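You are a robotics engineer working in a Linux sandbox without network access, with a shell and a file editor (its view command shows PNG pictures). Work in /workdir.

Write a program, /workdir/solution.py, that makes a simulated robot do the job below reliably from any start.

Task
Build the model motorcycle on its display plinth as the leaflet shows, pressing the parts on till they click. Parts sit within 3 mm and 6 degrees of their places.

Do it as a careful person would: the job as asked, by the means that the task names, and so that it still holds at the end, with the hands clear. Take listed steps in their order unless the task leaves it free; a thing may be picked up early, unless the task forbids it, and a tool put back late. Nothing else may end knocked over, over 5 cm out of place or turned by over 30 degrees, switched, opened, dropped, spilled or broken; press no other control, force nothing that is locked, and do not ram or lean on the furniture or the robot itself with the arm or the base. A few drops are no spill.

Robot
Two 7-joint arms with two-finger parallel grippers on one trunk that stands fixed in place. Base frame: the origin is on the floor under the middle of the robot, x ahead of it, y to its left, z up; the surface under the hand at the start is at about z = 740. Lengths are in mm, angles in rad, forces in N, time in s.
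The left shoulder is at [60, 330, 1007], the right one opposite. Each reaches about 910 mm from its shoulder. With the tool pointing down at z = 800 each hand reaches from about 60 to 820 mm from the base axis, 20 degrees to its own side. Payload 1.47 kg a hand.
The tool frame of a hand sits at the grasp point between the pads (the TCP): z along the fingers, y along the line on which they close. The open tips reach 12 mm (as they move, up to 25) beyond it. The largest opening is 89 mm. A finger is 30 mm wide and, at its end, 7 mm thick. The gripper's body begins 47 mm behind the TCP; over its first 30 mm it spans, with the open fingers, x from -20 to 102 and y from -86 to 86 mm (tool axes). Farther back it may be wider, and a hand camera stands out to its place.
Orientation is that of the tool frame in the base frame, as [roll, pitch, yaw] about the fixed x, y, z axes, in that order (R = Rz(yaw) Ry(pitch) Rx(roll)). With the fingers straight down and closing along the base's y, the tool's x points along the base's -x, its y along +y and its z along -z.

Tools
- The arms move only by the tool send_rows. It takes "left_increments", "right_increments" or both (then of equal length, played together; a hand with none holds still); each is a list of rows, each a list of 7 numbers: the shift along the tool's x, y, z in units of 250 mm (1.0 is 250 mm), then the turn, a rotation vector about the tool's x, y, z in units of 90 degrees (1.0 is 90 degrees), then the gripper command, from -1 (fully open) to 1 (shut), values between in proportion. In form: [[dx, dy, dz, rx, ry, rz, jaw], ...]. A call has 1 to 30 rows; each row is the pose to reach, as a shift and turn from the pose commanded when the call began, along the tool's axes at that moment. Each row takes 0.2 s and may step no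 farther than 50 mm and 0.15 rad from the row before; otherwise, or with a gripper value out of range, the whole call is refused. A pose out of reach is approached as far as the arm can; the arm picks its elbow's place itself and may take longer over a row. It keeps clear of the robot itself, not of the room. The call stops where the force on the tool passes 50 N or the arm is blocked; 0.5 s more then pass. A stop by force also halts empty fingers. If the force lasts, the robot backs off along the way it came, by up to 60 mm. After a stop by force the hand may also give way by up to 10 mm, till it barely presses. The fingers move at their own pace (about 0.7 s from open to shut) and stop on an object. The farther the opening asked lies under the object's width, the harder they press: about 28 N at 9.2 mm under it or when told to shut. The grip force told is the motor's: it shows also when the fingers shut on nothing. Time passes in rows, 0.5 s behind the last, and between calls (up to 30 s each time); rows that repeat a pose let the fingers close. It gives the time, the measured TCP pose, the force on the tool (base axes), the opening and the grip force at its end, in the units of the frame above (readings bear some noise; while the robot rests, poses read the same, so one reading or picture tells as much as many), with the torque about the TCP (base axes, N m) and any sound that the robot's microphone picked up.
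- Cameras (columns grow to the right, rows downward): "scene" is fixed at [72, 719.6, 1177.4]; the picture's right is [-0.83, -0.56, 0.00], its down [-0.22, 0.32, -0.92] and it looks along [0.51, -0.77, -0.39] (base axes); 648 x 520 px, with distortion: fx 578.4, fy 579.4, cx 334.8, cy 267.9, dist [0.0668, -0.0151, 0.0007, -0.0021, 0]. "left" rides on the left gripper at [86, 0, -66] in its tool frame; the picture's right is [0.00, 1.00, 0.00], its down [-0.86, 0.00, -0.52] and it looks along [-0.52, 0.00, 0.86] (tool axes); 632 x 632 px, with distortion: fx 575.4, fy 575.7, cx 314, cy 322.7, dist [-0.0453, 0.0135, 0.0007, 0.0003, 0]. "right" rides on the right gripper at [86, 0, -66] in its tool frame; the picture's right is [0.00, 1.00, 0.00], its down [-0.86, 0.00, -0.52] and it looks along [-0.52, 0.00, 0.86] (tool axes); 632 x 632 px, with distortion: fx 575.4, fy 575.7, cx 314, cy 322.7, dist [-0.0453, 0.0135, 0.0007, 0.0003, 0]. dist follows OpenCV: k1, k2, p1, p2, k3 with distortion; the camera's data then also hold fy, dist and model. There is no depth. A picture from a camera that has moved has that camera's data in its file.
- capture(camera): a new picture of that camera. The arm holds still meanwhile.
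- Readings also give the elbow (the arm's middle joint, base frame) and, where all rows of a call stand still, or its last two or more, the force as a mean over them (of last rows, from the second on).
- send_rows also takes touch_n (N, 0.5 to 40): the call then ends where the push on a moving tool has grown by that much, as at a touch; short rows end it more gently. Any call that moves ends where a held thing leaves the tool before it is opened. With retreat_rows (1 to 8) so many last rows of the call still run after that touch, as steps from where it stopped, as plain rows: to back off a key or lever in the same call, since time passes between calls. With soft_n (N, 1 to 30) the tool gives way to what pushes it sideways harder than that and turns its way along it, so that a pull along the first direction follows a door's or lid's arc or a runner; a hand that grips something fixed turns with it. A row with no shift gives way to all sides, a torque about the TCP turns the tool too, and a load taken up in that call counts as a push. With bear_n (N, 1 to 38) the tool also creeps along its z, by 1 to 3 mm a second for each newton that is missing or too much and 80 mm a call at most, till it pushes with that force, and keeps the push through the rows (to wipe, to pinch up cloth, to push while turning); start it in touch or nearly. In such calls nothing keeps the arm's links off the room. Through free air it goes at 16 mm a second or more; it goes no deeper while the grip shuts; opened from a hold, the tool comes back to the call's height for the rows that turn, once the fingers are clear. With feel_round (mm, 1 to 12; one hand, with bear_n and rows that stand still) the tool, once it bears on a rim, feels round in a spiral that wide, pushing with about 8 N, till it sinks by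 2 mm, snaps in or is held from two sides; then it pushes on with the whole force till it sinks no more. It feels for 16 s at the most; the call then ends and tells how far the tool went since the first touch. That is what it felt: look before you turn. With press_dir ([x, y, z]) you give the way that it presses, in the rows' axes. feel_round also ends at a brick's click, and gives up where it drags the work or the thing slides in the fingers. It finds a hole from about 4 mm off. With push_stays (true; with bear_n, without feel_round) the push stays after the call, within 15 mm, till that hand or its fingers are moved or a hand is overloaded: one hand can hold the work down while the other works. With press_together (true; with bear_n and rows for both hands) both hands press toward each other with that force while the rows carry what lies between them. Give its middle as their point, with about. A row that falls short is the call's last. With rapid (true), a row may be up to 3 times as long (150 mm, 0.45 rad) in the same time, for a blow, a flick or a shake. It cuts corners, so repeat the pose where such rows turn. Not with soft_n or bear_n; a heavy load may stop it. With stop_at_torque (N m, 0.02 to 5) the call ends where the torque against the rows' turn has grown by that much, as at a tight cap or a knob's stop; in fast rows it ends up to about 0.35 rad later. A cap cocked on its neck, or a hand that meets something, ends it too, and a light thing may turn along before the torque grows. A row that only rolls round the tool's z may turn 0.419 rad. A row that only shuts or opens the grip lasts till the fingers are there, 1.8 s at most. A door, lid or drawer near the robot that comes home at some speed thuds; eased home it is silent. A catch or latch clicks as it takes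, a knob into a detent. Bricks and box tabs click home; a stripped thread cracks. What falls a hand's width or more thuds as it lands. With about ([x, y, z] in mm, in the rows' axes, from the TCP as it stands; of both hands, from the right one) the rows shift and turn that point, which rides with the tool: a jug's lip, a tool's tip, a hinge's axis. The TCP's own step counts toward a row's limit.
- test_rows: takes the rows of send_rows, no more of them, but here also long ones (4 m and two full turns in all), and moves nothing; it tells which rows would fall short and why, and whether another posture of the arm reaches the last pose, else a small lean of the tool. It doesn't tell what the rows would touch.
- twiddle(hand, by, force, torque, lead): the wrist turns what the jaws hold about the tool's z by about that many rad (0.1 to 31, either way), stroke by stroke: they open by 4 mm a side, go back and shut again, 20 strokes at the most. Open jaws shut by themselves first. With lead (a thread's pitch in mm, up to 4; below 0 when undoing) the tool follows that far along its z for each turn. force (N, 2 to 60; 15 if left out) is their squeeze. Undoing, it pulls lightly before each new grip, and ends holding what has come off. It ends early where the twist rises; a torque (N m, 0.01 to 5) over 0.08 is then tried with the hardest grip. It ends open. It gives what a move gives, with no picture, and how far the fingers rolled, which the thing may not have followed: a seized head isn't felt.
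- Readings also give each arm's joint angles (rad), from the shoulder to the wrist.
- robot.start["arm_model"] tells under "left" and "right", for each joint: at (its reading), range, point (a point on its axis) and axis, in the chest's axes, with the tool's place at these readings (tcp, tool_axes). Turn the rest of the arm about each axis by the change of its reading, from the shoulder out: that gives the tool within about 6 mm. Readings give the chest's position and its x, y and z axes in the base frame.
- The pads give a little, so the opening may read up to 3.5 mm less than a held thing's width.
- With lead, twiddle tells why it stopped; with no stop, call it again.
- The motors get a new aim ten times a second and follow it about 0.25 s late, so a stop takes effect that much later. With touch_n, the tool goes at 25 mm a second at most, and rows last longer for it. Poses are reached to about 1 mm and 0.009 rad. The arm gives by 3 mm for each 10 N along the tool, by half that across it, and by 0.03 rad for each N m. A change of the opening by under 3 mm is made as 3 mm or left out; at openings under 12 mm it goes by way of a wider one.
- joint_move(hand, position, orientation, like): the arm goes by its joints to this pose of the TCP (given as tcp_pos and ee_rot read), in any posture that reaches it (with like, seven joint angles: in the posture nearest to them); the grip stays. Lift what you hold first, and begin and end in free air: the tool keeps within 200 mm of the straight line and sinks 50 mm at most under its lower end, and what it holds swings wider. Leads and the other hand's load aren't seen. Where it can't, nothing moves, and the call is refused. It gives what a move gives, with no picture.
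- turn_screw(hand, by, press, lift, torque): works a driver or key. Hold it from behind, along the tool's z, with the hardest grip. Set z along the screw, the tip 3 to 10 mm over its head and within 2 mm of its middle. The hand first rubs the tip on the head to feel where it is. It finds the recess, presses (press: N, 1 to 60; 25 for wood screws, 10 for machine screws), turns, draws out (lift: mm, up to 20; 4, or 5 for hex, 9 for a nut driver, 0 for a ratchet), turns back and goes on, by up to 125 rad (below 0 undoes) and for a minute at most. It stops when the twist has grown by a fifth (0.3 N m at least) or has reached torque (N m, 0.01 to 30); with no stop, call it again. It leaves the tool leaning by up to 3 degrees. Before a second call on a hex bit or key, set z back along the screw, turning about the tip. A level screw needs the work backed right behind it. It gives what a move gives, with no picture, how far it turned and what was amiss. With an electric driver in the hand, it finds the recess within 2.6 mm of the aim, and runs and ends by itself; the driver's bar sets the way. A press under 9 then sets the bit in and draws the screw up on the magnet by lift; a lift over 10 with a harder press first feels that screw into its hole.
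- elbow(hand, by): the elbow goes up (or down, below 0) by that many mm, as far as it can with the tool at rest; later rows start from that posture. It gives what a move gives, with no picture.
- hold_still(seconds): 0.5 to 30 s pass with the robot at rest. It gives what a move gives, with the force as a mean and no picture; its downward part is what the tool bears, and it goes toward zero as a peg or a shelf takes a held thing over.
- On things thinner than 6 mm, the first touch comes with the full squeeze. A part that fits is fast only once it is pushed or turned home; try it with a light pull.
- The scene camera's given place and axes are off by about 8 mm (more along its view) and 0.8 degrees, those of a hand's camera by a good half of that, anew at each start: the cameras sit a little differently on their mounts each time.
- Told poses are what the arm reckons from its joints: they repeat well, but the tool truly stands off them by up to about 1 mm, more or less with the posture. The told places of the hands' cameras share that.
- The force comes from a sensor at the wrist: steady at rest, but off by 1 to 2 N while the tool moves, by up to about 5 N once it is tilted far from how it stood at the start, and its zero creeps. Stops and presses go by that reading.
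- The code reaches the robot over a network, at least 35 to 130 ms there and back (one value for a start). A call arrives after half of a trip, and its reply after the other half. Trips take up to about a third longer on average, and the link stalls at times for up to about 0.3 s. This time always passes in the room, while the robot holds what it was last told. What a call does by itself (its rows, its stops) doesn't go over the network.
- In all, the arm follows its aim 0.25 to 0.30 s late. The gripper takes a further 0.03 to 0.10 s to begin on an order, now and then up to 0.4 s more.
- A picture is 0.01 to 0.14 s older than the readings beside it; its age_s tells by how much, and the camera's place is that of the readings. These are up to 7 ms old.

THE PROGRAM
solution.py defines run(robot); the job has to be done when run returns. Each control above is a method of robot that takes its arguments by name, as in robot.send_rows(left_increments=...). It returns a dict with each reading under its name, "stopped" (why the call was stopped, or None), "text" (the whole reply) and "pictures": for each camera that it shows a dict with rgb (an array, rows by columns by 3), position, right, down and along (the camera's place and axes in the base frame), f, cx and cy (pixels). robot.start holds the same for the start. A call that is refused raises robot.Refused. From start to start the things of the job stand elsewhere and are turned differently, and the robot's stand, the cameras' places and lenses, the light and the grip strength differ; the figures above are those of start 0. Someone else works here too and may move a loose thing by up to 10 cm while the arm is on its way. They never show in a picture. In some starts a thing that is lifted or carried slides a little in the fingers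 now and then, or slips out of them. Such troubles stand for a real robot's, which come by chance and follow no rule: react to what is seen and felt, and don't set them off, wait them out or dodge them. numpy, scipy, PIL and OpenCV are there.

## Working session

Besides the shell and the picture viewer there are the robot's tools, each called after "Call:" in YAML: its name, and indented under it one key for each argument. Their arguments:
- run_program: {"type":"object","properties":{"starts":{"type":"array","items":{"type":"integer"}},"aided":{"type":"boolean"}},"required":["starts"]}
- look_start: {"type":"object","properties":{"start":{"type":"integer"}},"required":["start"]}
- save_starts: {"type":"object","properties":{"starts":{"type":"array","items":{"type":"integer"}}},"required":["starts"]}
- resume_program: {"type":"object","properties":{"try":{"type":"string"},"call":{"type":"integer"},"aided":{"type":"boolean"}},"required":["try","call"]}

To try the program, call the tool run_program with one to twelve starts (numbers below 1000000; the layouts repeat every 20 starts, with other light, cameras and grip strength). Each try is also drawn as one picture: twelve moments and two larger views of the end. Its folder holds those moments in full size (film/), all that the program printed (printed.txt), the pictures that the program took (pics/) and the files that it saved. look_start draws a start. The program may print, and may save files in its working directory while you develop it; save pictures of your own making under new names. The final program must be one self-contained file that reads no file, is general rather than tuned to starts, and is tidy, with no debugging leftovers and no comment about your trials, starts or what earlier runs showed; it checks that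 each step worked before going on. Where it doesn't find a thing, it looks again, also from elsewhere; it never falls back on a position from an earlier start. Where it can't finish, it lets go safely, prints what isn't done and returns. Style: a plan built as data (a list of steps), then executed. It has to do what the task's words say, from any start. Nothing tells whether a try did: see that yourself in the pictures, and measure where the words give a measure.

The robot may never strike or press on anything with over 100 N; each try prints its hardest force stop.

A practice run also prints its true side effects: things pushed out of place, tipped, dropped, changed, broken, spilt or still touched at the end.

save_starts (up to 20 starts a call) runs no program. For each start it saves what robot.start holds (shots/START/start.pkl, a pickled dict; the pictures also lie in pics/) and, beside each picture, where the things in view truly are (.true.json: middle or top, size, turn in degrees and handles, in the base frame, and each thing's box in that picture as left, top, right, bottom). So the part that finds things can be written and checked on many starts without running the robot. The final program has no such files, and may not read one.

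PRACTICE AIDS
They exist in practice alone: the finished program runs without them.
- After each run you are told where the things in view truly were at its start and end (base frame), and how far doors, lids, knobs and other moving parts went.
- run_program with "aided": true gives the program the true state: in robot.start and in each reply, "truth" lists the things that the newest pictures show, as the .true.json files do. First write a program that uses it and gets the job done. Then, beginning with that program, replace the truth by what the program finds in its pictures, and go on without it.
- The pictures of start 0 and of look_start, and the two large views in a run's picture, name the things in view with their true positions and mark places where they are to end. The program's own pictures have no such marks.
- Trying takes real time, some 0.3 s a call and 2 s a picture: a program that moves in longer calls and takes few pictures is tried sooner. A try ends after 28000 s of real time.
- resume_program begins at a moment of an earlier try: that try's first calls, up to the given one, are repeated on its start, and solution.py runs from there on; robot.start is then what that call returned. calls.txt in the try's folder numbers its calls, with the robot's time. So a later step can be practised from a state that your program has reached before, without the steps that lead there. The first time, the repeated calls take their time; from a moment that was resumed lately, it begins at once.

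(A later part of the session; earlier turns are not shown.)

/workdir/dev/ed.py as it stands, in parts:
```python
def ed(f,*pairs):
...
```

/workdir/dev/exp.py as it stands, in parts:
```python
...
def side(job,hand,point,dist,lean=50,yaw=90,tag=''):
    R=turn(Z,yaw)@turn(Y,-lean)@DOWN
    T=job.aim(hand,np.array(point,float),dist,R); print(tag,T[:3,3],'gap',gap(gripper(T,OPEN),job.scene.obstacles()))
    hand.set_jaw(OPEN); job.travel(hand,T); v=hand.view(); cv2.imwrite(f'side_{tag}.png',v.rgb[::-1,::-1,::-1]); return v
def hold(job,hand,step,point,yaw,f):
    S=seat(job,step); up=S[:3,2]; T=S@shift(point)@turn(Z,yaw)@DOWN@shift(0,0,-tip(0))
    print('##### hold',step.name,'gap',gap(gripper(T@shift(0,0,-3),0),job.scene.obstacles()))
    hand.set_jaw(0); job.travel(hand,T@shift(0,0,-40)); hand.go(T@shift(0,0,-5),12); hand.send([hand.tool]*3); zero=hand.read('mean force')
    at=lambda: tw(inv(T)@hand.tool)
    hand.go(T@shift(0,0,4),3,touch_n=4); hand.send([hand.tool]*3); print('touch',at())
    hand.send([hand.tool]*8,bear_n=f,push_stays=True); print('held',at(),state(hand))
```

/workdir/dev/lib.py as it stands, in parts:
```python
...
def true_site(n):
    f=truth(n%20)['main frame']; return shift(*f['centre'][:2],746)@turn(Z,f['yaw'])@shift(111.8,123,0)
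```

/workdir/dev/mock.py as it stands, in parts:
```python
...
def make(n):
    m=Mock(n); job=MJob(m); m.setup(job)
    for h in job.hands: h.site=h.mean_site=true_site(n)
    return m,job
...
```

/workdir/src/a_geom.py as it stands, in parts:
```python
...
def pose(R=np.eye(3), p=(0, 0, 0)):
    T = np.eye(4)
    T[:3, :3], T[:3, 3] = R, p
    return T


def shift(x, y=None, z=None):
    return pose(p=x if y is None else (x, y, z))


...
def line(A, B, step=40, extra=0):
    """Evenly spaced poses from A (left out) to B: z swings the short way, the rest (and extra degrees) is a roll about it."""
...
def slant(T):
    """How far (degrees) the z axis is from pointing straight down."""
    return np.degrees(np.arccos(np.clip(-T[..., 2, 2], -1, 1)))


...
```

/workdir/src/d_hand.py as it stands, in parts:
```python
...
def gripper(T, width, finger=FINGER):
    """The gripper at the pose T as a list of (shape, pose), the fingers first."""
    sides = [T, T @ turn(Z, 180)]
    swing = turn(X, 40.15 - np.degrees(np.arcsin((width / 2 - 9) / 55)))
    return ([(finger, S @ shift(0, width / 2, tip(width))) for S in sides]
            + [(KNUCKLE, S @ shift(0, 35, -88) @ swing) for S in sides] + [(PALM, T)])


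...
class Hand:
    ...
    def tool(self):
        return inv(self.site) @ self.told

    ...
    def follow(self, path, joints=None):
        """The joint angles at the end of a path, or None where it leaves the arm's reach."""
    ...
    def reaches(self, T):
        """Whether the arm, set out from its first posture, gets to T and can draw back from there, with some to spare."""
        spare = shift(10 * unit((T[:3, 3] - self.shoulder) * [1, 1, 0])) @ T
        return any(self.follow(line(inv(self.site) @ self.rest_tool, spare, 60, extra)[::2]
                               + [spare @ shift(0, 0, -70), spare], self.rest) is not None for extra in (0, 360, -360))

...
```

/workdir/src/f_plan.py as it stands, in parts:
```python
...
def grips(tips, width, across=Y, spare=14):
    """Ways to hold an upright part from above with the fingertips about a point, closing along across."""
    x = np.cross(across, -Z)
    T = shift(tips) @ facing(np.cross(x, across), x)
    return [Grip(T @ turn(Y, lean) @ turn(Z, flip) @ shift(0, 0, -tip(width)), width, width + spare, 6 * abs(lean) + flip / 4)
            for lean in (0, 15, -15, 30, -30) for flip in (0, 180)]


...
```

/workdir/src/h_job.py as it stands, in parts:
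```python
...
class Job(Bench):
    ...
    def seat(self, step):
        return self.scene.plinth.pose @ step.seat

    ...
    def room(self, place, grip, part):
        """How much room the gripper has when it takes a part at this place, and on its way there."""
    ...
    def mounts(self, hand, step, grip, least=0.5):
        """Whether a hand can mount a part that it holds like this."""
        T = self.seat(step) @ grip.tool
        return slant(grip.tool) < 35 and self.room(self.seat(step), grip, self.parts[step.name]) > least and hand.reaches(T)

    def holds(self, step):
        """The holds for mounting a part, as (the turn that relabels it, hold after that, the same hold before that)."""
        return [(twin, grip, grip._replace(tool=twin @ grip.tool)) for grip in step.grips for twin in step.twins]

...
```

```bash
cd /workdir && cat src/h_job.py
```

```text
# ---------------------------------------------------------------- the job

IN_HAND = shift(0, 0, 12), HELD_DOUBT
FIRM_PRESS, LIGHT_PRESS, STEADYING = 45, 9, 24     # N


class Job(Bench):
    """Fetches the parts, turns them upright where they have fallen, and mounts them."""

    def seat(self, step):
        return self.scene.plinth.pose @ step.seat

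    # ------------------------------------------------------------ choosing a hold

    def room(self, place, grip, part):
        """How much room the gripper has when it takes a part at this place, and on its way there."""
        T, others = place @ grip.tool, self.scene.obstacles(part)
        if min(gap(gripper(T, width), self.scene.floors) for width in grip[1:3]) < 0.5:
            return -9
        least = gap(gripper(T, grip.width), others)
        for U in (T, T @ shift(0, 0, -18), T @ shift(0, 0, -40), shift(0, 0, 40) @ T @ shift(0, 0, -40)):
            if least > -2:
                least = min(least, gap(gripper(U, grip.opening), others))
        return least

    def mounts(self, hand, step, grip, least=0.5):
        """Whether a hand can mount a part that it holds like this."""
        T = self.seat(step) @ grip.tool
        return slant(grip.tool) < 35 and self.room(self.seat(step), grip, self.parts[step.name]) > least and hand.reaches(T)

    def holds(self, step):
        """The holds for mounting a part, as (the turn that relabels it, hold after that, the same hold before that)."""
        return [(twin, grip, grip._replace(tool=twin @ grip.tool)) for grip in step.grips for twin in step.twins]

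    def choose(self, step):
        """The hand and hold to pick a part up with: if possible, those to mount it with."""
        part = self.parts[step.name]
        hands = sorted(self.hands, key=lambda hand: max(np.linalg.norm(point - hand.shoulder) for point in (part.middle, self.seat(step)[:3, 3])))
        holds = sorted((hold for hold in self.holds(step) if slant(part.pose @ hold[2].tool) < 35),
                       key=lambda hold: hold[1].cost + 3 * slant(part.pose @ hold[2].tool) + apart(part.pose @ hold[0], np.eye(4))[1] / 9)
        for twin, grip, same in holds[:30]:
            if self.room(part.pose, same, part) > 0.5:
                for hand in hands:
                    if hand.reaches(part.pose @ same.tool) and self.mounts(hand, step, grip):
                        part.pose = part.pose @ twin
                        return hand, grip
        options = sorted((grip for grip in pinches(part.shape) if slant(part.pose @ grip.tool) < 42),
                         key=lambda grip: grip.cost + 0.7 * slant(part.pose @ grip.tool) + 30 * self.tried(part, grip))
        takers, fallback = [same for _, _, same in self.holds(step)], []
        for grip in options[:1500]:
            if self.room(part.pose, grip, part) > 2 and clear_of(part.shape, grip):
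                hand = next((hand for hand in hands if hand.reaches(part.pose @ grip.tool)), None)
                if hand and any(side_by_side(grip, taker) for taker in takers):
                    return hand, grip
                fallback += [(hand, grip)] if hand else []
                if len(fallback) > 40:
                    break
        if not fallback:
            raise Trouble(f'there is no way to take the {part.name}')
        return fallback[0]

    def tried(self, part, grip):
        """How often the part has been picked up about like this."""
        return sum(np.all(np.less(apart(T, grip.tool), (12, 25))) for T in part.picks)

    # ------------------------------------------------------------ picking up

    def fetch(self, step):
        part = self.parts[step.name]
        part.pose, part.base = part.place, None
        for _ in range(4):
            if not part.known:
                self.locate(part)
            hand, grip = self.choose(step)
            self.park(hand.other)
            hand.set_jaw(grip.opening)
            self.travel(hand, part.pose @ grip.tool @ shift(0, 0, -60))
            before = part.pose
            view = self.look(hand, {part: loose(part, LAID_DOUBT if part.pose[2, 2] > 0.9995 else SEATED_DOUBT)})
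            log('laid', hand.side, 'cost', grip.cost, tw(inv(before) @ part.pose), part.score); shot(self, view, step.name + ' laid', [part])  #dev
            if part.score > LIKELY and np.all(np.less(apart(before, part.pose), 5)):
                part.picks.append(grip.tool)
                self.grasp(hand, part, grip)
                hand.go(shift(0, 0, 25) @ hand.tool, 9)
                return
            part.known = False
        raise Trouble(f'the {part.name} is not where it seemed to be')

    def grasp(self, hand, part, grip):
        T = part.place @ grip.tool
        self.approach(hand, T, np.clip(tip(grip.width) + 6 - apply(inv(grip.tool), part.shape.vertices)[:, 2].min(), 15, 30))
        hand.spread(0)
        log('grasped', hand.width, grip.width, hand.read('finger_force'), tw(inv(T) @ hand.tool))  #dev
        if not max(grip.width - 4, 1.2) < hand.width < grip.width + 3:
            hand.spread(grip.opening)
            raise Trouble(f'the fingers missed the {part.name}')
        hand.take(part)

    def look_at_load(self, hand, free):
        """Finds out how the held part sits in the fingers."""
        part = hand.load
        before = part.pose
        view = self.look(hand, {part: IN_HAND, **free})
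        if part.score < SURE:
            log('slid?', part.score)  #dev
            starts = [about(12 * Z, shift(x, 0, z) @ turn(Y, a)) @ before for x in (0, -6, 6) for z in (0, 6, 12) for a in (0, -10, 10, -22, 22)]
            self.retry([view], part, lambda: {part: IN_HAND}, starts)
        log('inhand', tw(part.pose @ inv(before)), part.score, 'plinth', tw(self.scene.plinth.pose)[[0, 1, 5]], self.scene.plinth.score); shot(self, view, part.name)  #dev
        if part.score < LIKELY:
            self.put_down(hand)
            raise Trouble(f'it is not clear how the {part.name} sat in the fingers')

    def put_down(self, hand):
        """Lays what the hand holds on a free spot of the board."""
        heights, here = self.scene.heights(hand.load.shape.radius + 15), hand.tool
        spots = sorted(product(range(-360, 361, 20), range(-180, 21, 20)),
                       key=lambda spot: 20 * heights[spot[0] // 4 + 200, spot[1] // 4 + 200] + np.linalg.norm(spot - here[:2, 3]))
        turned = facing(-Z, here[:3, 0])
        low = min(apply(T, shape.vertices)[:, 2].min() for shape, T in hand.bodies(turned))
        goals = (shift(*(spot - apply(turned @ hand.load.pose, hand.load.shape.middle)[:2]), -low) @ turned for spot in spots)
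        goal = next(goal for goal in goals if hand.reaches(goal))
        self.travel(hand, goal)
        hand.go(shift(0, 0, -15) @ goal, 8, touch_n=3)
        self.release(hand).known = False

    def release(self, hand, spare=12):
        part = hand.let_go()
        hand.spread(hand.width + spare)
        self.withdraw(hand)
        return part

    # ------------------------------------------------------------ from hand to hand

    def hold_of(self, hand):
        return Grip(inv(hand.load.pose), hand.width, hand.width + 9, 0)

    def next_holds(self, step, giver):
        """Holds for the other hand: first those to mount the part with, then those that let the giver take it back to that end."""
        part, taker, held = giver.load, giver.other, self.hold_of(giver)
        fit = {hand: [grip for grip in step.grips if self.mounts(hand, step, grip)] for hand in self.hands}
        final = {hand: [hold for hold in self.holds(step) if any(hold[1] is grip for grip in fit[hand])] for hand in self.hands}
        for twin, grip, same in sorted(final[taker], key=lambda hold: hold[1].cost + 20 * hold[2].tool[:3, 2] @ held.tool[:3, 2]):
            if side_by_side(held, same):
                yield twin, grip
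        for any_will_do in (False, True):
            for grip in pinches(part.shape)[::3]:
                if (side_by_side(held, grip) and clear_of(part.shape, grip)
                        and (any_will_do or any(side_by_side(grip, same) for _, _, same in final[giver]))):
                    yield np.eye(4), grip

    def meeting(self, giver, grip):
        """A place for the giver's part at which the other hand can take it with this hold, or None."""
        part, holds = giver.load, {giver: self.hold_of(giver), giver.other: grip}
        left, right = (holds[hand].tool for hand in self.hands)
        frame = shift((left + right)[:3, 3] / 2) @ facing((left - right)[:3, 2], (left + right)[:3, 2])
        bodies = [(part.shape, np.eye(4))] + [body for hold in holds.values() for back in (0, 100)
                                              for body in gripper(hold.tool @ shift(0, 0, -back), hold.opening)]
        for forward, sideways in ((20, 0), (50, 0), (-10, 0), (20, 25), (20, -25), (90, 0), (180, 0), (270, 0)):
            place = (inv(giver.site) @ shift(440, 0, BOARD_TOP + 150) @ turn(X, sideways) @ turn(Y, -forward)
                     @ facing(-Y, -Z) @ inv(frame))
            place = shift(0, 0, 20 + self.scene.lifts(bodies, [place])[0]) @ place
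            if all(slant(place @ hold.tool) < 100 and hand.reaches(place @ hold.tool) for hand, hold in holds.items()):
                return place
        return None

    def hand_over(self, step, giver):
        part, taker = giver.load, giver.other
        self.look_at_load(giver, {})
        plans = ((twin, grip, self.meeting(giver, grip._replace(tool=twin @ grip.tool))) for twin, grip in self.next_holds(step, giver))
        twin, grip, place = next((plan for plan in plans if plan[2] is not None), (None,) * 3)
        if place is None:
            self.put_down(giver)
            raise Trouble(f'the other hand cannot take the {part.name}')
        part.pose, place = part.pose @ twin, place @ twin
        log('handover', giver.side, 'cost', grip.cost, grip.width, tw(place @ grip.tool), tw(place @ inv(part.pose)))  #dev
        taker.set_jaw(grip.opening + 10)
        self.park(taker)
        self.travel(giver, place @ inv(part.pose))
        self.travel(taker, shift(taker.site[1, :3] * taker.sign * 60) @ part.place @ grip.tool @ shift(0, 0, -170))
        for back in (110, 55):
            taker.go(part.place @ grip.tool @ shift(0, 0, -back), 25)
            before = part.pose  #dev
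            view = self.look(taker, {part: loose(part, (2, 2, 2, 0.03, 0.03, 0.03))})
            log('offered', tw(inv(before) @ part.pose), part.score); shot(self, view, part.name + ' offered')  #dev
        if part.score < LIKELY:
            raise Trouble(f'the {part.name} is not offered as it should be')
        taker.set_jaw(grip.opening)
        self.grasp(taker, part, grip)
        self.release(giver, 9)
        giver.go(shift(giver.site[1, :3] * giver.sign * 60) @ giver.tool @ shift(0, 0, -120))
        self.park(giver)

    # ------------------------------------------------------------ mounting

    def press(self, hand, down, zero, limit):
        """Brings the push along down to the limit in steps, without pushing sideways. It ends early at the sound of a clip."""
        heard, start = len(self.link.sounds), hand.tool[:3, 3]
        outward = unit(np.cross(down, np.cross(start - hand.shoulder, down)))
        for _ in range(14):
            force = hand.force - zero
            push = -force @ down
            log('   push', limit, force, (hand.tool[:3, 3] - start) @ down)  #dev
            if limit and (push > limit - 2 or len(self.link.sounds) > heard or (hand.tool[:3, 3] - start) @ down > (6 if limit > LIGHT_PRESS else 16)):
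                break
            if not limit and push < 4:
                break
            move = min(limit - push, 8 if push < 15 else 6) * (0.55 * down - 0.11 * outward) + 0.2 * (force + push * down)
            hand.send([shift(move * share) @ hand.tool for share in (0.6, 1)])
        return self.link.sounds[heard:]

    def over_seat(self, hand, step, height):
        seat = self.seat(step)
        return seat @ shift(np.multiply(step.way, height)) @ inv(hand.load.pose)

    def align(self, hand, step):
        """Brings the held part to just over its pegs."""
        plinth, clear = self.scene.plinth, step.depth + (10 if step.depth < 10 else 4)
        self.travel(hand, self.over_seat(hand, step, 35))
        for k in range(5):
            self.look_at_load(hand, {plinth: loose(plinth, PLINTH_DOUBT)})
            if not self.plinth_in_place():
                self.locate(plinth)
                raise Trouble('the plinth had been moved')
            goal = self.over_seat(hand, step, clear)
            log('at', tw(inv(self.seat(step)) @ hand.load.place))  #dev
            if k and np.all(np.less(apart(hand.tool, goal), 2.5)):
                break
            if not self.mounts(hand, step, self.hold_of(hand), -1.5):
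                raise Trouble(f'the {step.name} has slid too far in the fingers')
            if hand.go(goal, 14):
                raise Trouble(f'the {step.name} met something on its way down')
        hand.go(self.over_seat(hand, step, step.depth + 2), 8)

    def insert(self, hand, step, feel):
        """Lowers the part onto its pegs and presses it as far as the grip allows. Returns the sounds heard."""
        part, down = hand.load, -self.seat(step)[:3, 2]
        zero = hand.force

        def height():
            log('height', tw(inv(self.seat(step)) @ part.place), hand.force - zero)  #dev
            return (inv(self.seat(step)) @ part.place)[2, 3]

        height()  #dev
        heard = len(self.link.sounds)
        hand.send(line(hand.tool, self.over_seat(hand, step, 0), 4) + [shift(3 * down) @ self.over_seat(hand, step, 0)], touch_n=4)
        if height() > 1.5 or not step.press:
            self.press(hand, down, zero, LIGHT_PRESS)
        if height() > 3.2 and feel:
            self.press(hand, down, zero, 0)
            hand.send([hand.tool] * 3, bear_n=10, feel_round=3, press_dir=(down @ hand.tool[:3, :3]).tolist())
        if height() > 3.2 and len(self.link.sounds) == heard:
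            hand.go(shift(-20 * down) @ hand.tool, 8)
            raise Trouble(f'the {step.name} missed its pegs')
        if step.press and not step.press.steadied and len(self.link.sounds) == heard:
            self.press(hand, down, zero, float(hand.read('finger_force')))
        self.press(hand, down, zero, 0)
        self.release(hand, step.grips[0].opening - step.grips[0].width)
        part.pose, part.base = step.seat, self.scene.plinth
        part.fast = 'snap' in self.link.sounds[heard:]

    def plinth_in_place(self):
        things = [thing for thing in self.scene.things if self.scene.plinth in (thing, thing.base)]
        return sum(thing.score * thing.seen for thing in things) > 0.4 * sum(thing.seen for thing in things)

    def inspect(self, hand, step):
        """Makes sure by sight that a part sits in its place."""
        part, plinth = self.parts[step.name], self.scene.plinth
        view = self.look(hand, {part: loose(part, SEATED_DOUBT), plinth: loose(plinth, PLINTH_DOUBT)})
        log('after', tw(inv(step.seat) @ part.pose), part.score, 'plinth', tw(plinth.pose)[[0, 1, 5]]); shot(self, view, step.name + ' after', [part])  #dev
        if not part.fast and (part.score < LIKELY or np.any(np.greater(apart(step.seat, part.pose), (3, 6)))):
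            part.pose, part.base, part.known = part.place, None, part.score > LIKELY
            raise Trouble(f'the {step.name} does not sit in its place')
        part.pose = step.seat

    def touch(self, hand, step):
        """Sets the shut fingertips on the spot where a part is pressed; returns the force reading in free air."""
        spot = self.seat(step) @ shift(step.press.point)
        back = unit(np.cross(Z, hand.shoulder - spot[:3, 3]))
        for lean, flip in product((0, 12, 24), (0, 180)):
            T = about(spot[:3, 3], turn(back, lean)) @ spot @ turn(Z, step.press.yaw + flip) @ DOWN @ shift(0, 0, -tip(0))
            if gap(gripper(T @ shift(0, 0, -6), 0), self.scene.obstacles()) > 1 and hand.reaches(T):
                hand.set_jaw(0)
                self.travel(hand, T @ shift(0, 0, -30))
                hand.spread(0)
                self.approach(hand, T @ shift(0, 0, -5), 15)
                zero = hand.force
                if not hand.go(T @ shift(0, 0, 5), 3, touch_n=4):
                    raise Trouble(f'the fingertips did not find the {step.name}')
                log('touch', tw(inv(T) @ hand.tool))  #dev
                return zero
        raise Trouble(f'the {step.name} cannot be reached to press it')

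    def steady(self, hand):
        """Holds the saddle down, so that a push far out at the front doesn't lever the frame off the plinth."""
        self.touch(hand, next(step for step in PLAN if step.name == 'saddle')._replace(press=Press((-10, 0, 12.3), 0)))
        way = -Z - 0.2 * unit((hand.tool[:3, 3] - hand.shoulder) * [1, 1, 0])
        hand.send([hand.tool] * 6, bear_n=STEADYING, push_stays=True, press_dir=(way @ hand.tool[:3, :3]).tolist())
        log('steady', hand.force)  #dev

    def click_home(self, hand, step):
        """Presses a part with the fingertips till its clip takes."""
        hand = self.right if step.press.steadied else hand
        if not step.press.steadied or hand.other.tool[0, 3] > -150:
            self.park(hand.other)
        zero = self.touch(hand, step)
        if step.press.steadied:
            self.steady(hand.other)
        self.parts[step.name].fast = 'snap' in self.press(hand, -Z, zero, FIRM_PRESS)
        self.withdraw(hand, 70)
        if step.press.steadied:
            self.withdraw(hand.other, 70)
            self.park(hand.other)
        if not self.parts[step.name].fast:
            raise Trouble(f'the {step.name} has not clicked')

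    def recover(self):
        """Gets the hands into free air after something has gone wrong."""
        for hand in self.hands:
            if gap(hand.bodies(hand.tool), self.scene.obstacles() + self.scene.floors + hand.other.bodies(hand.other.tool)) < 10:
                self.withdraw(hand)

    def carry_out(self, step):
        part, hand, problem = self.parts[step.name], self.right, None
        for attempt in range(7):
            log('#####', step.name, attempt)  #dev
            try:
                if not part.base:
                    if not part.hand:
                        self.fetch(step)
                    for _ in range(4):
                        if self.mounts(part.hand, step, self.hold_of(part.hand), -1.5):
                            break
                        self.hand_over(step, part.hand)
                    hand = part.hand
                    self.align(hand, step)
                    self.insert(hand, step, attempt > 0)
                    self.inspect(hand, step)
                if step.press and not part.fast:
                    self.click_home(hand, step)
                save(self, step.name)  #dev
                return
            except Trouble as trouble:
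                log('TROUBLE', trouble)  #dev
                problem = trouble
                with suppress(Trouble):
                    self.recover()
        raise problem

    def finish(self):
        """Lets go of everything and takes the hands away."""
        for hand in sorted(self.hands, key=lambda hand: bool(hand.load)):
            with suppress(Trouble):
                if hand.load:
                    self.put_down(hand)
                self.park(hand)


def run(robot):
    robot = Spy(robot)  #dev
    job, to_do = Job(robot), list(PLAN)
    try:
        job.survey()
        while to_do:
            job.carry_out(to_do[0])
            to_do.pop(0)
        print('The motorcycle is built.')
    except Trouble as trouble:
        print(f'Not done: {", ".join(step.name for step in to_do)}; {trouble}.')
    job.finish()
```

```bash
cd /workdir && cat dev/build.py dev/hooks.py dev/lib.py dev/ed.py dev/mock.py dev/vis.py
```

```text
import glob,sys
def source(): return ''.join(open(f).read() for f in sorted(glob.glob('/workdir/src/*.py')))
if __name__=='__main__':
    s=source()
    if 'final' in sys.argv: s=''.join(l for l in s.splitlines(True) if not l.rstrip().endswith('#dev')).replace('view = self.look(taker','self.look(taker').replace('view = self.look(hand, {part: loose','self.look(hand, {part: loose')
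    else: s+=open('/workdir/dev/hooks.py').read()+''.join('\n'+open(f).read() for f in sys.argv[1:])
    open('/workdir/solution.py','w').write(s.rstrip()+'\n')

# ---- development hooks
import os, sys, time, pickle, resource, copy
np.set_printoptions(precision=2, suppress=True, linewidth=200)
DEV = dict(n=0, clock=0, shots=0, out=None, saves=0, quiet=False)
def tw(T): return np.round(to_twist(T) * [1, 1, 1, 57.296, 57.296, 57.296], 2)
def log(*a):
    if DEV['out'] is None: DEV['out'] = open('log.txt', 'w')
    a = [round(float(x), 2) if isinstance(x, (float, np.floating)) else x for x in a]
    print(f"{DEV['n']} {DEV['clock']:.0f}s", *[str(x).replace('np.float64', '') for x in a], file=DEV['out'], flush=True)
def overlay(scene, view, zoom=1, box=None, g=0.6, hot=()):
    im = ((view.rgb[..., ::-1] / 255.) ** g * 255).astype(np.uint8)
    x0, y0, x1, y1 = box or (0, 0, *view.size)
    A = np.array([[zoom, 0, (0.5 - x0) * zoom - 0.5], [0, zoom, (0.5 - y0) * zoom - 0.5]])
    im = cv2.warpAffine(im, A, (int((x1 - x0) * zoom), int((y1 - y0) * zoom)), flags=cv2.INTER_CUBIC)
    shown = scene.in_view(view); covers = scene.covers(view, shown)
    for th, T in shown.items():
        uv = view.edges(th.shape, T, covers, max(1.5, 4 / zoom))[1]
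        for u in uv @ A[:, :2].T + A[:, 2]: cv2.circle(im, (int(round(u[0])), int(round(u[1]))), 0 if zoom < 1.4 else 1, (0, 0, 255) if th.hand or th in hot else (0, 255, 0), -1)
    return im
class Spy:
    def __init__(s, robot): s.r = robot; s.start = robot.start; s.Refused = robot.Refused
    def __getattr__(s, k):
        f = getattr(s.r, k)
        def call(**kw):
            r = f(**kw); DEV['n'] += 1; DEV['clock'] = r.get('clock', DEV['clock'])
            odd = {a: (b[:230] if isinstance(b, str) else b) for a, b in r.items() if not a.startswith(('left_', 'right_', 'chest', 'stopped in')) and a not in ('text', 'clock', 'pictures', 'truth', 'taken') and b is not None and 'joints allow' not in a}
            if 'changed by as much' in odd.get('stopped', ''): odd['stopped'] = 'touch'
            if odd and odd != {'stopped': 'touch'}: log('   call', k, {a: b for a, b in kw.items() if 'incr' not in a and a != 'press_dir'}, odd)
            return r
        return call
def snapshot(job, views=()):
    def keep(v):
        d = {k: x for k, x in v.__dict__.items() if k not in ('smooth', 'rgb', 'hand')}
        return dict(d, side=v.hand.side, jpg=cv2.imencode('.jpg', np.ascontiguousarray(v.rgb[..., ::-1]), [1, 97, cv2.IMWRITE_JPEG_SAMPLING_FACTOR, cv2.IMWRITE_JPEG_SAMPLING_FACTOR_444])[1])
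    start = job.link.robot.start
    return dict(n=DEV['n'], hands=[dict({k: v for k, v in h.__dict__.items() if k not in ('link', 'other')}, load=h.load and h.load.name) for h in job.hands],
        plinth=job.scene.plinth.pose, views=[keep(v) for v in views], sounds=job.link.sounds,
        parts={k: {a: (b.side if a == 'hand' and b else bool(b) if a == 'base' else b) for a, b in p.__dict__.items() if a != 'shape'} for k, p in job.parts.items()},
        start=dict(start, pictures={k: dict(p, rgb=np.zeros((8, 8, 3), np.uint8)) for k, p in start['pictures'].items()}),
        reply={k: v for k, v in job.link.reply.items() if k != 'pictures'})
def save(job, tag, views=()):
    if DEV['quiet']: return
    DEV['saves'] += 1; name = f"s{DEV['saves']:03d}_{tag.replace(' ', '_')}.pkl"; pickle.dump(snapshot(job, views), open(name, 'wb'))
    if len(views) != 1: log('== saved', name, 'cpu', round(time.process_time()), 'MB', resource.getrusage(0).ru_maxrss // 1024)
def shot(job, view, tag, hot=()): save(job, 'v ' + tag, [view])
class Offline:
    start = None; Refused = Exception
def load(path, robot=Offline, job=None):
    st = pickle.load(open(path, 'rb')); spy = Spy(robot); spy.start = st['start']; DEV['n'] = st['n']
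    job = job or Job(spy); job.link.reply = st['reply']; job.link.sounds = st['sounds']; job.link.robot = spy
    for h, d in zip(job.hands, st['hands']): h.__dict__.update(d); h.load = job.parts.get(h.load)
    job.scene.plinth.pose = st['plinth']
    for k, d in st['parts'].items():
        p = job.parts[k]; p.__dict__.update(d); p.base = job.scene.plinth if p.base else None
        if p.hand: p.hand = job.hands[p.hand == 'right']
    views = []
    for d in st['views']:
        v = View(dict(st['start']['pictures'][d['side']], rgb=cv2.imdecode(d['jpg'], 1)[..., ::-1])); v.__dict__.update(d); v.hand = job.hands[d['side'] == 'right']; views.append(v)
    return job, views
import sys,glob,time,pickle,os,json; sys.path.insert(0,'/workdir/dev')
for _f in sorted(glob.glob('/workdir/src/*.py'))+['/workdir/dev/hooks.py']: exec(compile(open(_f).read(),_f,'exec'))
import vis
DEV['out']=sys.stdout; DEV['quiet']=True
STEP={s.name:s for s in PLAN}
class Fake:
    Refused=KeyError
    def __init__(s,n): s.start=pickle.load(open(f'/workdir/shots/{n}/start.pkl','rb'))
def truth(n):
    T={}
    for f in glob.glob(f'/workdir/shots/{n}/pics/*.true.json'):
        d=json.load(open(f)); d=d if isinstance(d,list) else d.get('things',d)
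        for t in d: T[t['name']]=t
    return T
def true_site(n):
    f=truth(n%20)['main frame']; return shift(*f['centre'][:2],746)@turn(Z,f['yaw'])@shift(111.8,123,0)
def ed(f,*pairs):
    p='/workdir/src/'+f+'.py' if '/' not in f else f; s=open(p).read()
    for a,b in zip(pairs[::2],pairs[1::2]):
        if isinstance(a,tuple):
            i=s.index(a[0]); j=s.index(a[1],i+1) if a[1] else len(s); s=s[:i]+b+s[j:]
        else:
            assert s.count(a)==1,(s.count(a),a); s=s.replace(a,b)
    open(p,'w').write(s)
from lib import *
class Mock:
    """kinematics only: checks rows, reach and collisions"""
    class Refused(Exception): pass
    def __init__(s,n):
        s.start=Fake(n).start; s.r=dict(s.start); s.t=0; s.worst=[]
    def setup(s,job): s.job=job
    def put(s,h,T,q): s.r.update({h.side+'_tcp_pos':T[:3,3],h.side+'_ee_rot':Rotation.from_matrix(T[:3,:3]).as_euler('xyz'),h.side+'_joint angles':q})
    def send_rows(s,**kw):
        job=s.job; s.r=dict(s.r,stopped=None); s.r.pop('heard',0)
        for h in job.hands:
            rows=kw.get(h.side+'_increments')
            if not rows: continue
            assert len(rows)<=30; P=T0=h.told; q=h.read('joint angles')
            for row in rows:
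                T=T0@from_twist(np.array(row[:6])*np.repeat([250,np.pi/2],3)); d,a=apart(P,T); assert d<=50 and a<=8.59,(d,a); P=T
                q2=h.follow([inv(h.site)@T],q)
                if q2 is None: print('  !! short',h.side,tw(inv(h.site)@T)); break
                q=q2; s.put(h,T,q); U=inv(h.site)@T
                s.t+=max(0.2,d/25) if 'touch_n' in kw else 0.2
                if d>6:
                    ob=job.scene.obstacles()+job.scene.floors+gripper(h.other.tool,h.other.width)
                    g=gap(h.bodies(U),ob+(h.other.bodies(h.other.tool)[5:] if h.other.load is not h.load else []))
                    if g<0.5: print('  !! gap',round(g,1),h.side,tw(U),'step',round(d))
            w=(1-rows[-1][6])*OPEN/2
            if w<1: w=h.width if h.load else getattr(s,'expect',0)
            s.r[h.side+'_width']=w; s.r[h.side+'_finger_force']=28
            if kw.get('touch_n')==4: s.r['stopped']='touch'
        s.t+=0.6; s.r['clock']=s.t; return s.r
    def joint_move(s,hand,position,orientation,like=None):
        h=s.job.hands[hand=='right']; T=pose(Rotation.from_euler('xyz',orientation).as_matrix(),position)
        for e in (0,360,-360):
            q=h.follow([inv(h.site)@U for U in line(h.rest_tool,T,40,e)],h.rest)
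            if q is not None: s.r=dict(s.r,stopped=None); s.put(h,T,q); return s.r
        raise s.Refused('no')
class MJob(Job):
    def look(s,hand,free,levels=0):
        for t in s.scene.things: t.score,t.seen=0.8,100
    def press(s,hand,down,zero,limit):
        if limit>20: s.link.sounds.append('snap'); return ['snap']
        return []
    def grasp(s,hand,part,grip):
        s.link.robot.expect=grip.width; Job.grasp(s,hand,part,grip); s.link.robot.expect=0
    def release(s,hand,*a):
        if hand.load.hand is hand: hand.go(hand.tool@shift(0,0,-3))
        return Job.release(s,hand,*a)
KEEP=('TROUBLE','handover','swing')
import lib
def qlog(*a):
    if a[0] in KEEP: print('   ',*a)
lib.log=qlog
def make(n):
    m=Mock(n); job=MJob(m); m.setup(job)
    for h in job.hands: h.site=h.mean_site=true_site(n)
    return m,job
if __name__=='__main__':
  for n in map(int,sys.argv[1:]):
    m,job=make(n); t=time.time(); print('layout',n,tw(true_site(n))[[0,1,5]])
    for s in PLAN:
        t0=m.t
        try: job.carry_out(s)
        except Trouble as e: print('FAILED',s.name,e); break
        if m.t-t0>45: print('   ^',s.name,round(m.t-t0))
    job.finish(); print('  time',round(m.t),'cpu',round(time.time()-t))
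import numpy as np, cv2, json, glob, pickle
from scipy.spatial.transform import Rotation as Rot
def Rz(a): return Rot.from_euler('z', a, degrees=True).as_matrix()
def Ry(a): return Rot.from_euler('y', a, degrees=True).as_matrix()
def Rx(a): return Rot.from_euler('x', a, degrees=True).as_matrix()
class Pic:
        s.path=path
        d=json.load(open(path[:-4]+'.json')); s.d=d
        s.img=cv2.imread(path)
        s.p=np.array(d['position'],float)
        R=np.array([d['right'],d['down'],d['along']],float).T
        u,_,v=np.linalg.svd(R); s.R=u@v
        s.K=np.array([[d['f'],0,d['cx']],[0,d['fy'],d['cy']],[0,0,1.]]); s.dist=np.array(d['dist'],float)
    def ray(s,uv):
        n=cv2.undistortPoints(np.array(uv,float).reshape(-1,1,2),s.K,s.dist).reshape(-1,2)
        r=np.c_[n,np.ones(len(n))]@s.R.T
        return r/np.linalg.norm(r,axis=1)[:,None]
    def proj(s,P):
        c=(np.array(P,float).reshape(-1,3)-s.p)@s.R
        x,y=c[:,0]/c[:,2],c[:,1]/c[:,2]; r2=x*x+y*y
        k1,k2,p1,p2,k3=s.dist; g=1+k1*r2+k2*r2*r2
        xd=x*g+2*p1*x*y+p2*(r2+2*x*x); yd=y*g+p1*(r2+2*y*y)+2*p2*x*y
        return np.c_[s.K[0,0]*xd+s.K[0,2],s.K[1,1]*yd+s.K[1,2]]
    def onz(s,uv,z):
        r=s.ray(uv); return s.p+r*((z-s.p[2])/r[:,2])[:,None]
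def tri(obs):
    A=np.zeros((3,3));b=np.zeros(3)
    for pic,uv in obs:
        r=pic.ray(uv)[0]; M=np.eye(3)-np.outer(r,r); A+=M; b+=M@pic.p
    X=np.linalg.solve(A,b)
    return X,[float(np.round(np.linalg.norm(p.proj(X)[0]-uv),1)) for p,uv in obs]
def survey(run):
    log=json.load(open(run+'/log.json')); fs=sorted(glob.glob(run+'/pics/*.png'))[3:]
    assert len(log)==len(fs),(len(log),len(fs))
    out={}
    for (tag,h,p,e,q,*more),f in zip(log,fs):
        pic=Pic(f); pic.hand=h; pic.tcp=np.array(p); pic.eul=e; pic.q=q; pic.tag=tag; pic.more=more; out[tag]=pic
    return out
def mosaic(ims,cols,path='/tmp/a.png'):
    h=max(i.shape[0] for i in ims); w=max(i.shape[1] for i in ims)
    M=np.zeros((h*((len(ims)+cols-1)//cols),w*cols,3),np.uint8)
    for k,i in enumerate(ims): M[k//cols*h:k//cols*h+i.shape[0],k%cols*w:k%cols*w+i.shape[1]]=i
    cv2.imwrite(path,M)
```

View /workdir/start0/pics/000_scene.png

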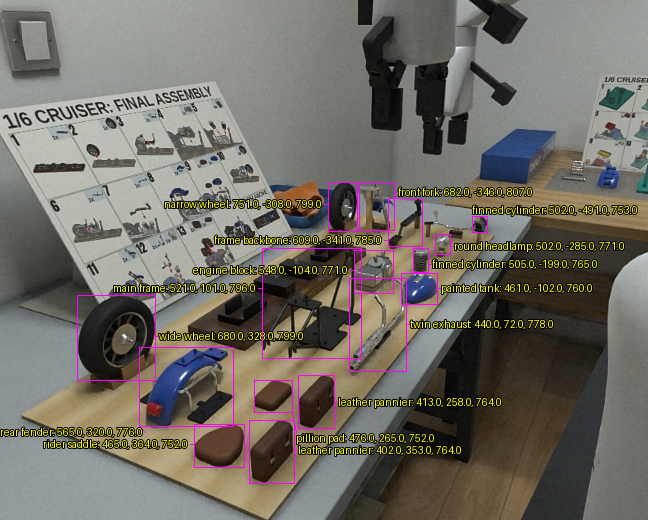

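```bash
cd /workdir && ls . tries 2>/dev/null | head -60; ls runs 2>/dev/null | tail -3; nproc; free -m
```

```text
.:
dev
dump.py
dump.txt
dump2.txt
pics
runs
shots
solution.py
src
src_old
start0
017_start1
017_start3
017_start4
2
               total        used        free      shared  buff/cache   available
Mem:            3984         286        3725          13         191        3698
Swap:              0           0           0
```

```bash
cd /workdir/dev && cat > /tmp/e.py <<'EOF'
from ed import ed
ed('f_plan','''HALF_TURN = (np.eye(4)''','''def clear_of(shape, grip):
    """Whether the open gripper gets round a shape for this hold."""
    return all(gap(gripper(grip.tool @ shift(0, 0, -back), grip.opening), [(shape, np.eye(4))], 4) > 1.5 for back in (0, 20))


def side_by_side(first, second):
    """Whether two hands can have these holds at once, and each come and go."""
    if first.tool[:3, 2] @ second.tool[:3, 2] > 0.2:
        return False
    return all(gap(gripper(stays.tool, stays.width), gripper(goes.tool @ shift(0, 0, -back), width), 4) > 2.5
               for stays, goes in ((first, second), (second, first))
               for back, width in ((0, goes.width), (0, goes.opening), (20, goes.opening)))


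HALF_TURN = (np.eye(4)''')
EOF
cp /tmp/e.py e.py && python e.py && cat > t.py <<'EOF'
from mock import *
for n in range(20):
    m,job=make(n); out=[]
    for s in PLAN:
        part=job.parts[s.name]
        ok=[]
        for twin,grip,same in job.holds(s):
            if slant(part.pose@same.tool)<35 and len(ok)<1 and job.room(part.pose,same,part)>0.5:
                for h in job.hands:
                    if h.reaches(part.pose@same.tool) and job.mounts(h,s,grip): ok.append((h.side[0],grip.cost))
        if not ok or min(c for _,c in ok)>0: out.append((s.name,ok))
        part.pose,part.base=s.seat,job.scene.plinth
    print(n,tw(true_site(n))[[0,1,5]],out,flush=True)
EOF
time python t.py
```

```text
0 [655.01   2.67 -84.  ] [('rear cylinder', [('l', 90.0)]), ('backbone', [('r', 90.0)]), ('tank', []), ('fork', [('r', 90.0)]), ('lamp', [('r', 90.0)]), ('handlebar', [])]
1 [ 560.5  -114.95  -86.  ] []
2 [ 583.98 -140.08  -93.  ] []
3 [ 598.02 -178.02  -92.  ] []
4 [594.01 -10.33 -84.  ] []
5 [577.93  36.36 -89.  ] []
6 [561.93 -20.64 -89.  ] []
7 [558.5   -2.95 -86.  ] []
8 [595.28  51.35 -85.  ] []
9 [ 511.  -104.8  -90. ] []
10 [ 584.93 -118.64  -89.  ] []
11 [481.93  21.36 -89.  ] []
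12 [570.28  -8.65 -85.  ] []
13 [619.71  -7.98 -83.  ] [('rear cylinder', [('r', 90.0)]), ('backbone', [('r', 45.0)])]
14 [581.5   81.05 -86.  ] []
15 [609.5  -16.95 -86.  ] []
16 [507.98 -12.08 -93.  ] []
17 [559.83 -27.44 -88.  ] []
18 [611.28 -28.65 -85.  ] [('rear cylinder', [('r', 90.0)])]
19 [ 572.79 -143.09  -95.  ] []
real	0m47.252s
user	0m48.847s
sys	0m0.369s
```

```bash
cd /workdir/dev && cat > t.py <<'EOF'
from mock import *
for n in (0,20,13,33):
    m,job=make(n)
    print(n,tw(true_site(n))[[0,1,5]], m.start['chest position'])
    for s in PLAN:
        out=[]
        for g in s.grips[:2]:
          for h in job.hands:
            T=job.seat(s)@g.tool; best=-1
            for extra in (0,360,-360):
                q=h.follow(line(inv(h.site)@h.rest_tool,T,60,extra),h.rest)
                if q is None: continue
                for up in range(0,200,5):
                    q=h.follow([shift(0,0,up)@T],q)
                    if q is None: break
                    best=max(best,up)
            out.append(best)
        print('  ',s.name,out)
print(job.left.limits, job.left.pivots)
EOF
time python t.py | head -70
```

```text
0 [655.01   2.67 -84.  ] [-0.1, 0.0, 1007.0]
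   wide wheel [195, -1, 195, -1]
   frame [195, -1, 195, -1]
   engine [180, -1, 180, -1]
   rear cylinder [195, -1, 195, -1]
   front cylinder [-1, 195, -1, 195]
   exhaust [195, 115, 195, 115]
   backbone [70, -1, 70, -1]
   fender [195, -1, 195, -1]
   saddle [195, -1, 195, -1]
   tank [50, -1, 50, -1]
   narrow wheel [-1, 170, -1, 170]
   fork [-1, 60, -1, 55]
   lamp [-1, 100, -1, 100]
   handlebar [-1, 35, -1, 35]
   right pannier [195, -1, 195, -1]
   left pannier [195, -1, 195, -1]
   pillion pad [195, -1, 195, -1]
20 [655.01   2.67 -84.  ] [0.0, -0.0, 1007.0]
   wide wheel [195, -1, 195, -1]
   frame [195, -1, 195, -1]
   engine [180, -1, 180, -1]
   rear cylinder [195, -1, 195, -1]
   front cylinder [-1, 195, -1, 195]
   exhaust [195, 115, 195, 115]
   backbone [70, -1, 70, -1]
   fender [195, -1, 195, -1]
   saddle [195, -1, 195, -1]
   tank [50, -1, 50, -1]
   narrow wheel [-1, 170, -1, 170]
   fork [-1, 60, -1, 60]
   lamp [-1, 100, -1, 100]
   handlebar [-1, 35, -1, 35]
   right pannier [195, -1, 195, -1]
   left pannier [195, -1, 195, -1]
   pillion pad [195, -1, 195, -1]
13 [619.71  -7.98 -83.  ] [0.3, 0.1, 1007.0]
   wide wheel [195, 45, 195, 45]
   frame [195, -1, 195, 170]
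   engine [195, -1, 195, 195]
   rear cylinder [195, 90, 195, 90]
   front cylinder [-1, 195, -1, 195]
   exhaust [195, 195, 195, 195]
   backbone [130, 85, 135, 195]
   fender [195, 45, 195, 45]
   saddle [195, 120, 195, 120]
   tank [115, 85, 115, 185]
   narrow wheel [-1, 195, -1, 195]
   fork [-1, 145, -1, 195]
   lamp [-1, 175, -1, 195]
   handlebar [-1, 175, -1, 125]
   right pannier [195, -1, 195, 155]
   left pannier [195, -1, 195, -1]
   pillion pad [195, 25, 195, 25]
33 [619.71  -7.98 -83.  ] [-0.0, 0.2, 1007.0]
   wide wheel [195, 50, 195, 50]
   frame [195, 170, 195, 170]
   engine [195, 195, 195, 195]
   rear cylinder [195, 90, 195, 90]
   front cylinder [-1, 195, -1, 195]
   exhaust [195, 195, 195, 195]
   backbone [130, 195, 130, 195]
   fender [195, 45, 195, 45]
   saddle [195, 120, 195, 120]
   tank [110, 185, 110, 185]
   narrow wheel [-1, 195, -1, 195]
   fork [-1, 195, -1, 195]
   lamp [-1, 195, -1, 195]
   handlebar [-1, 175, -1, 175]
   right pannier [195, 155, 195, 155]
real	0m10.603s
user	0m11.125s
sys	0m0.076s
```

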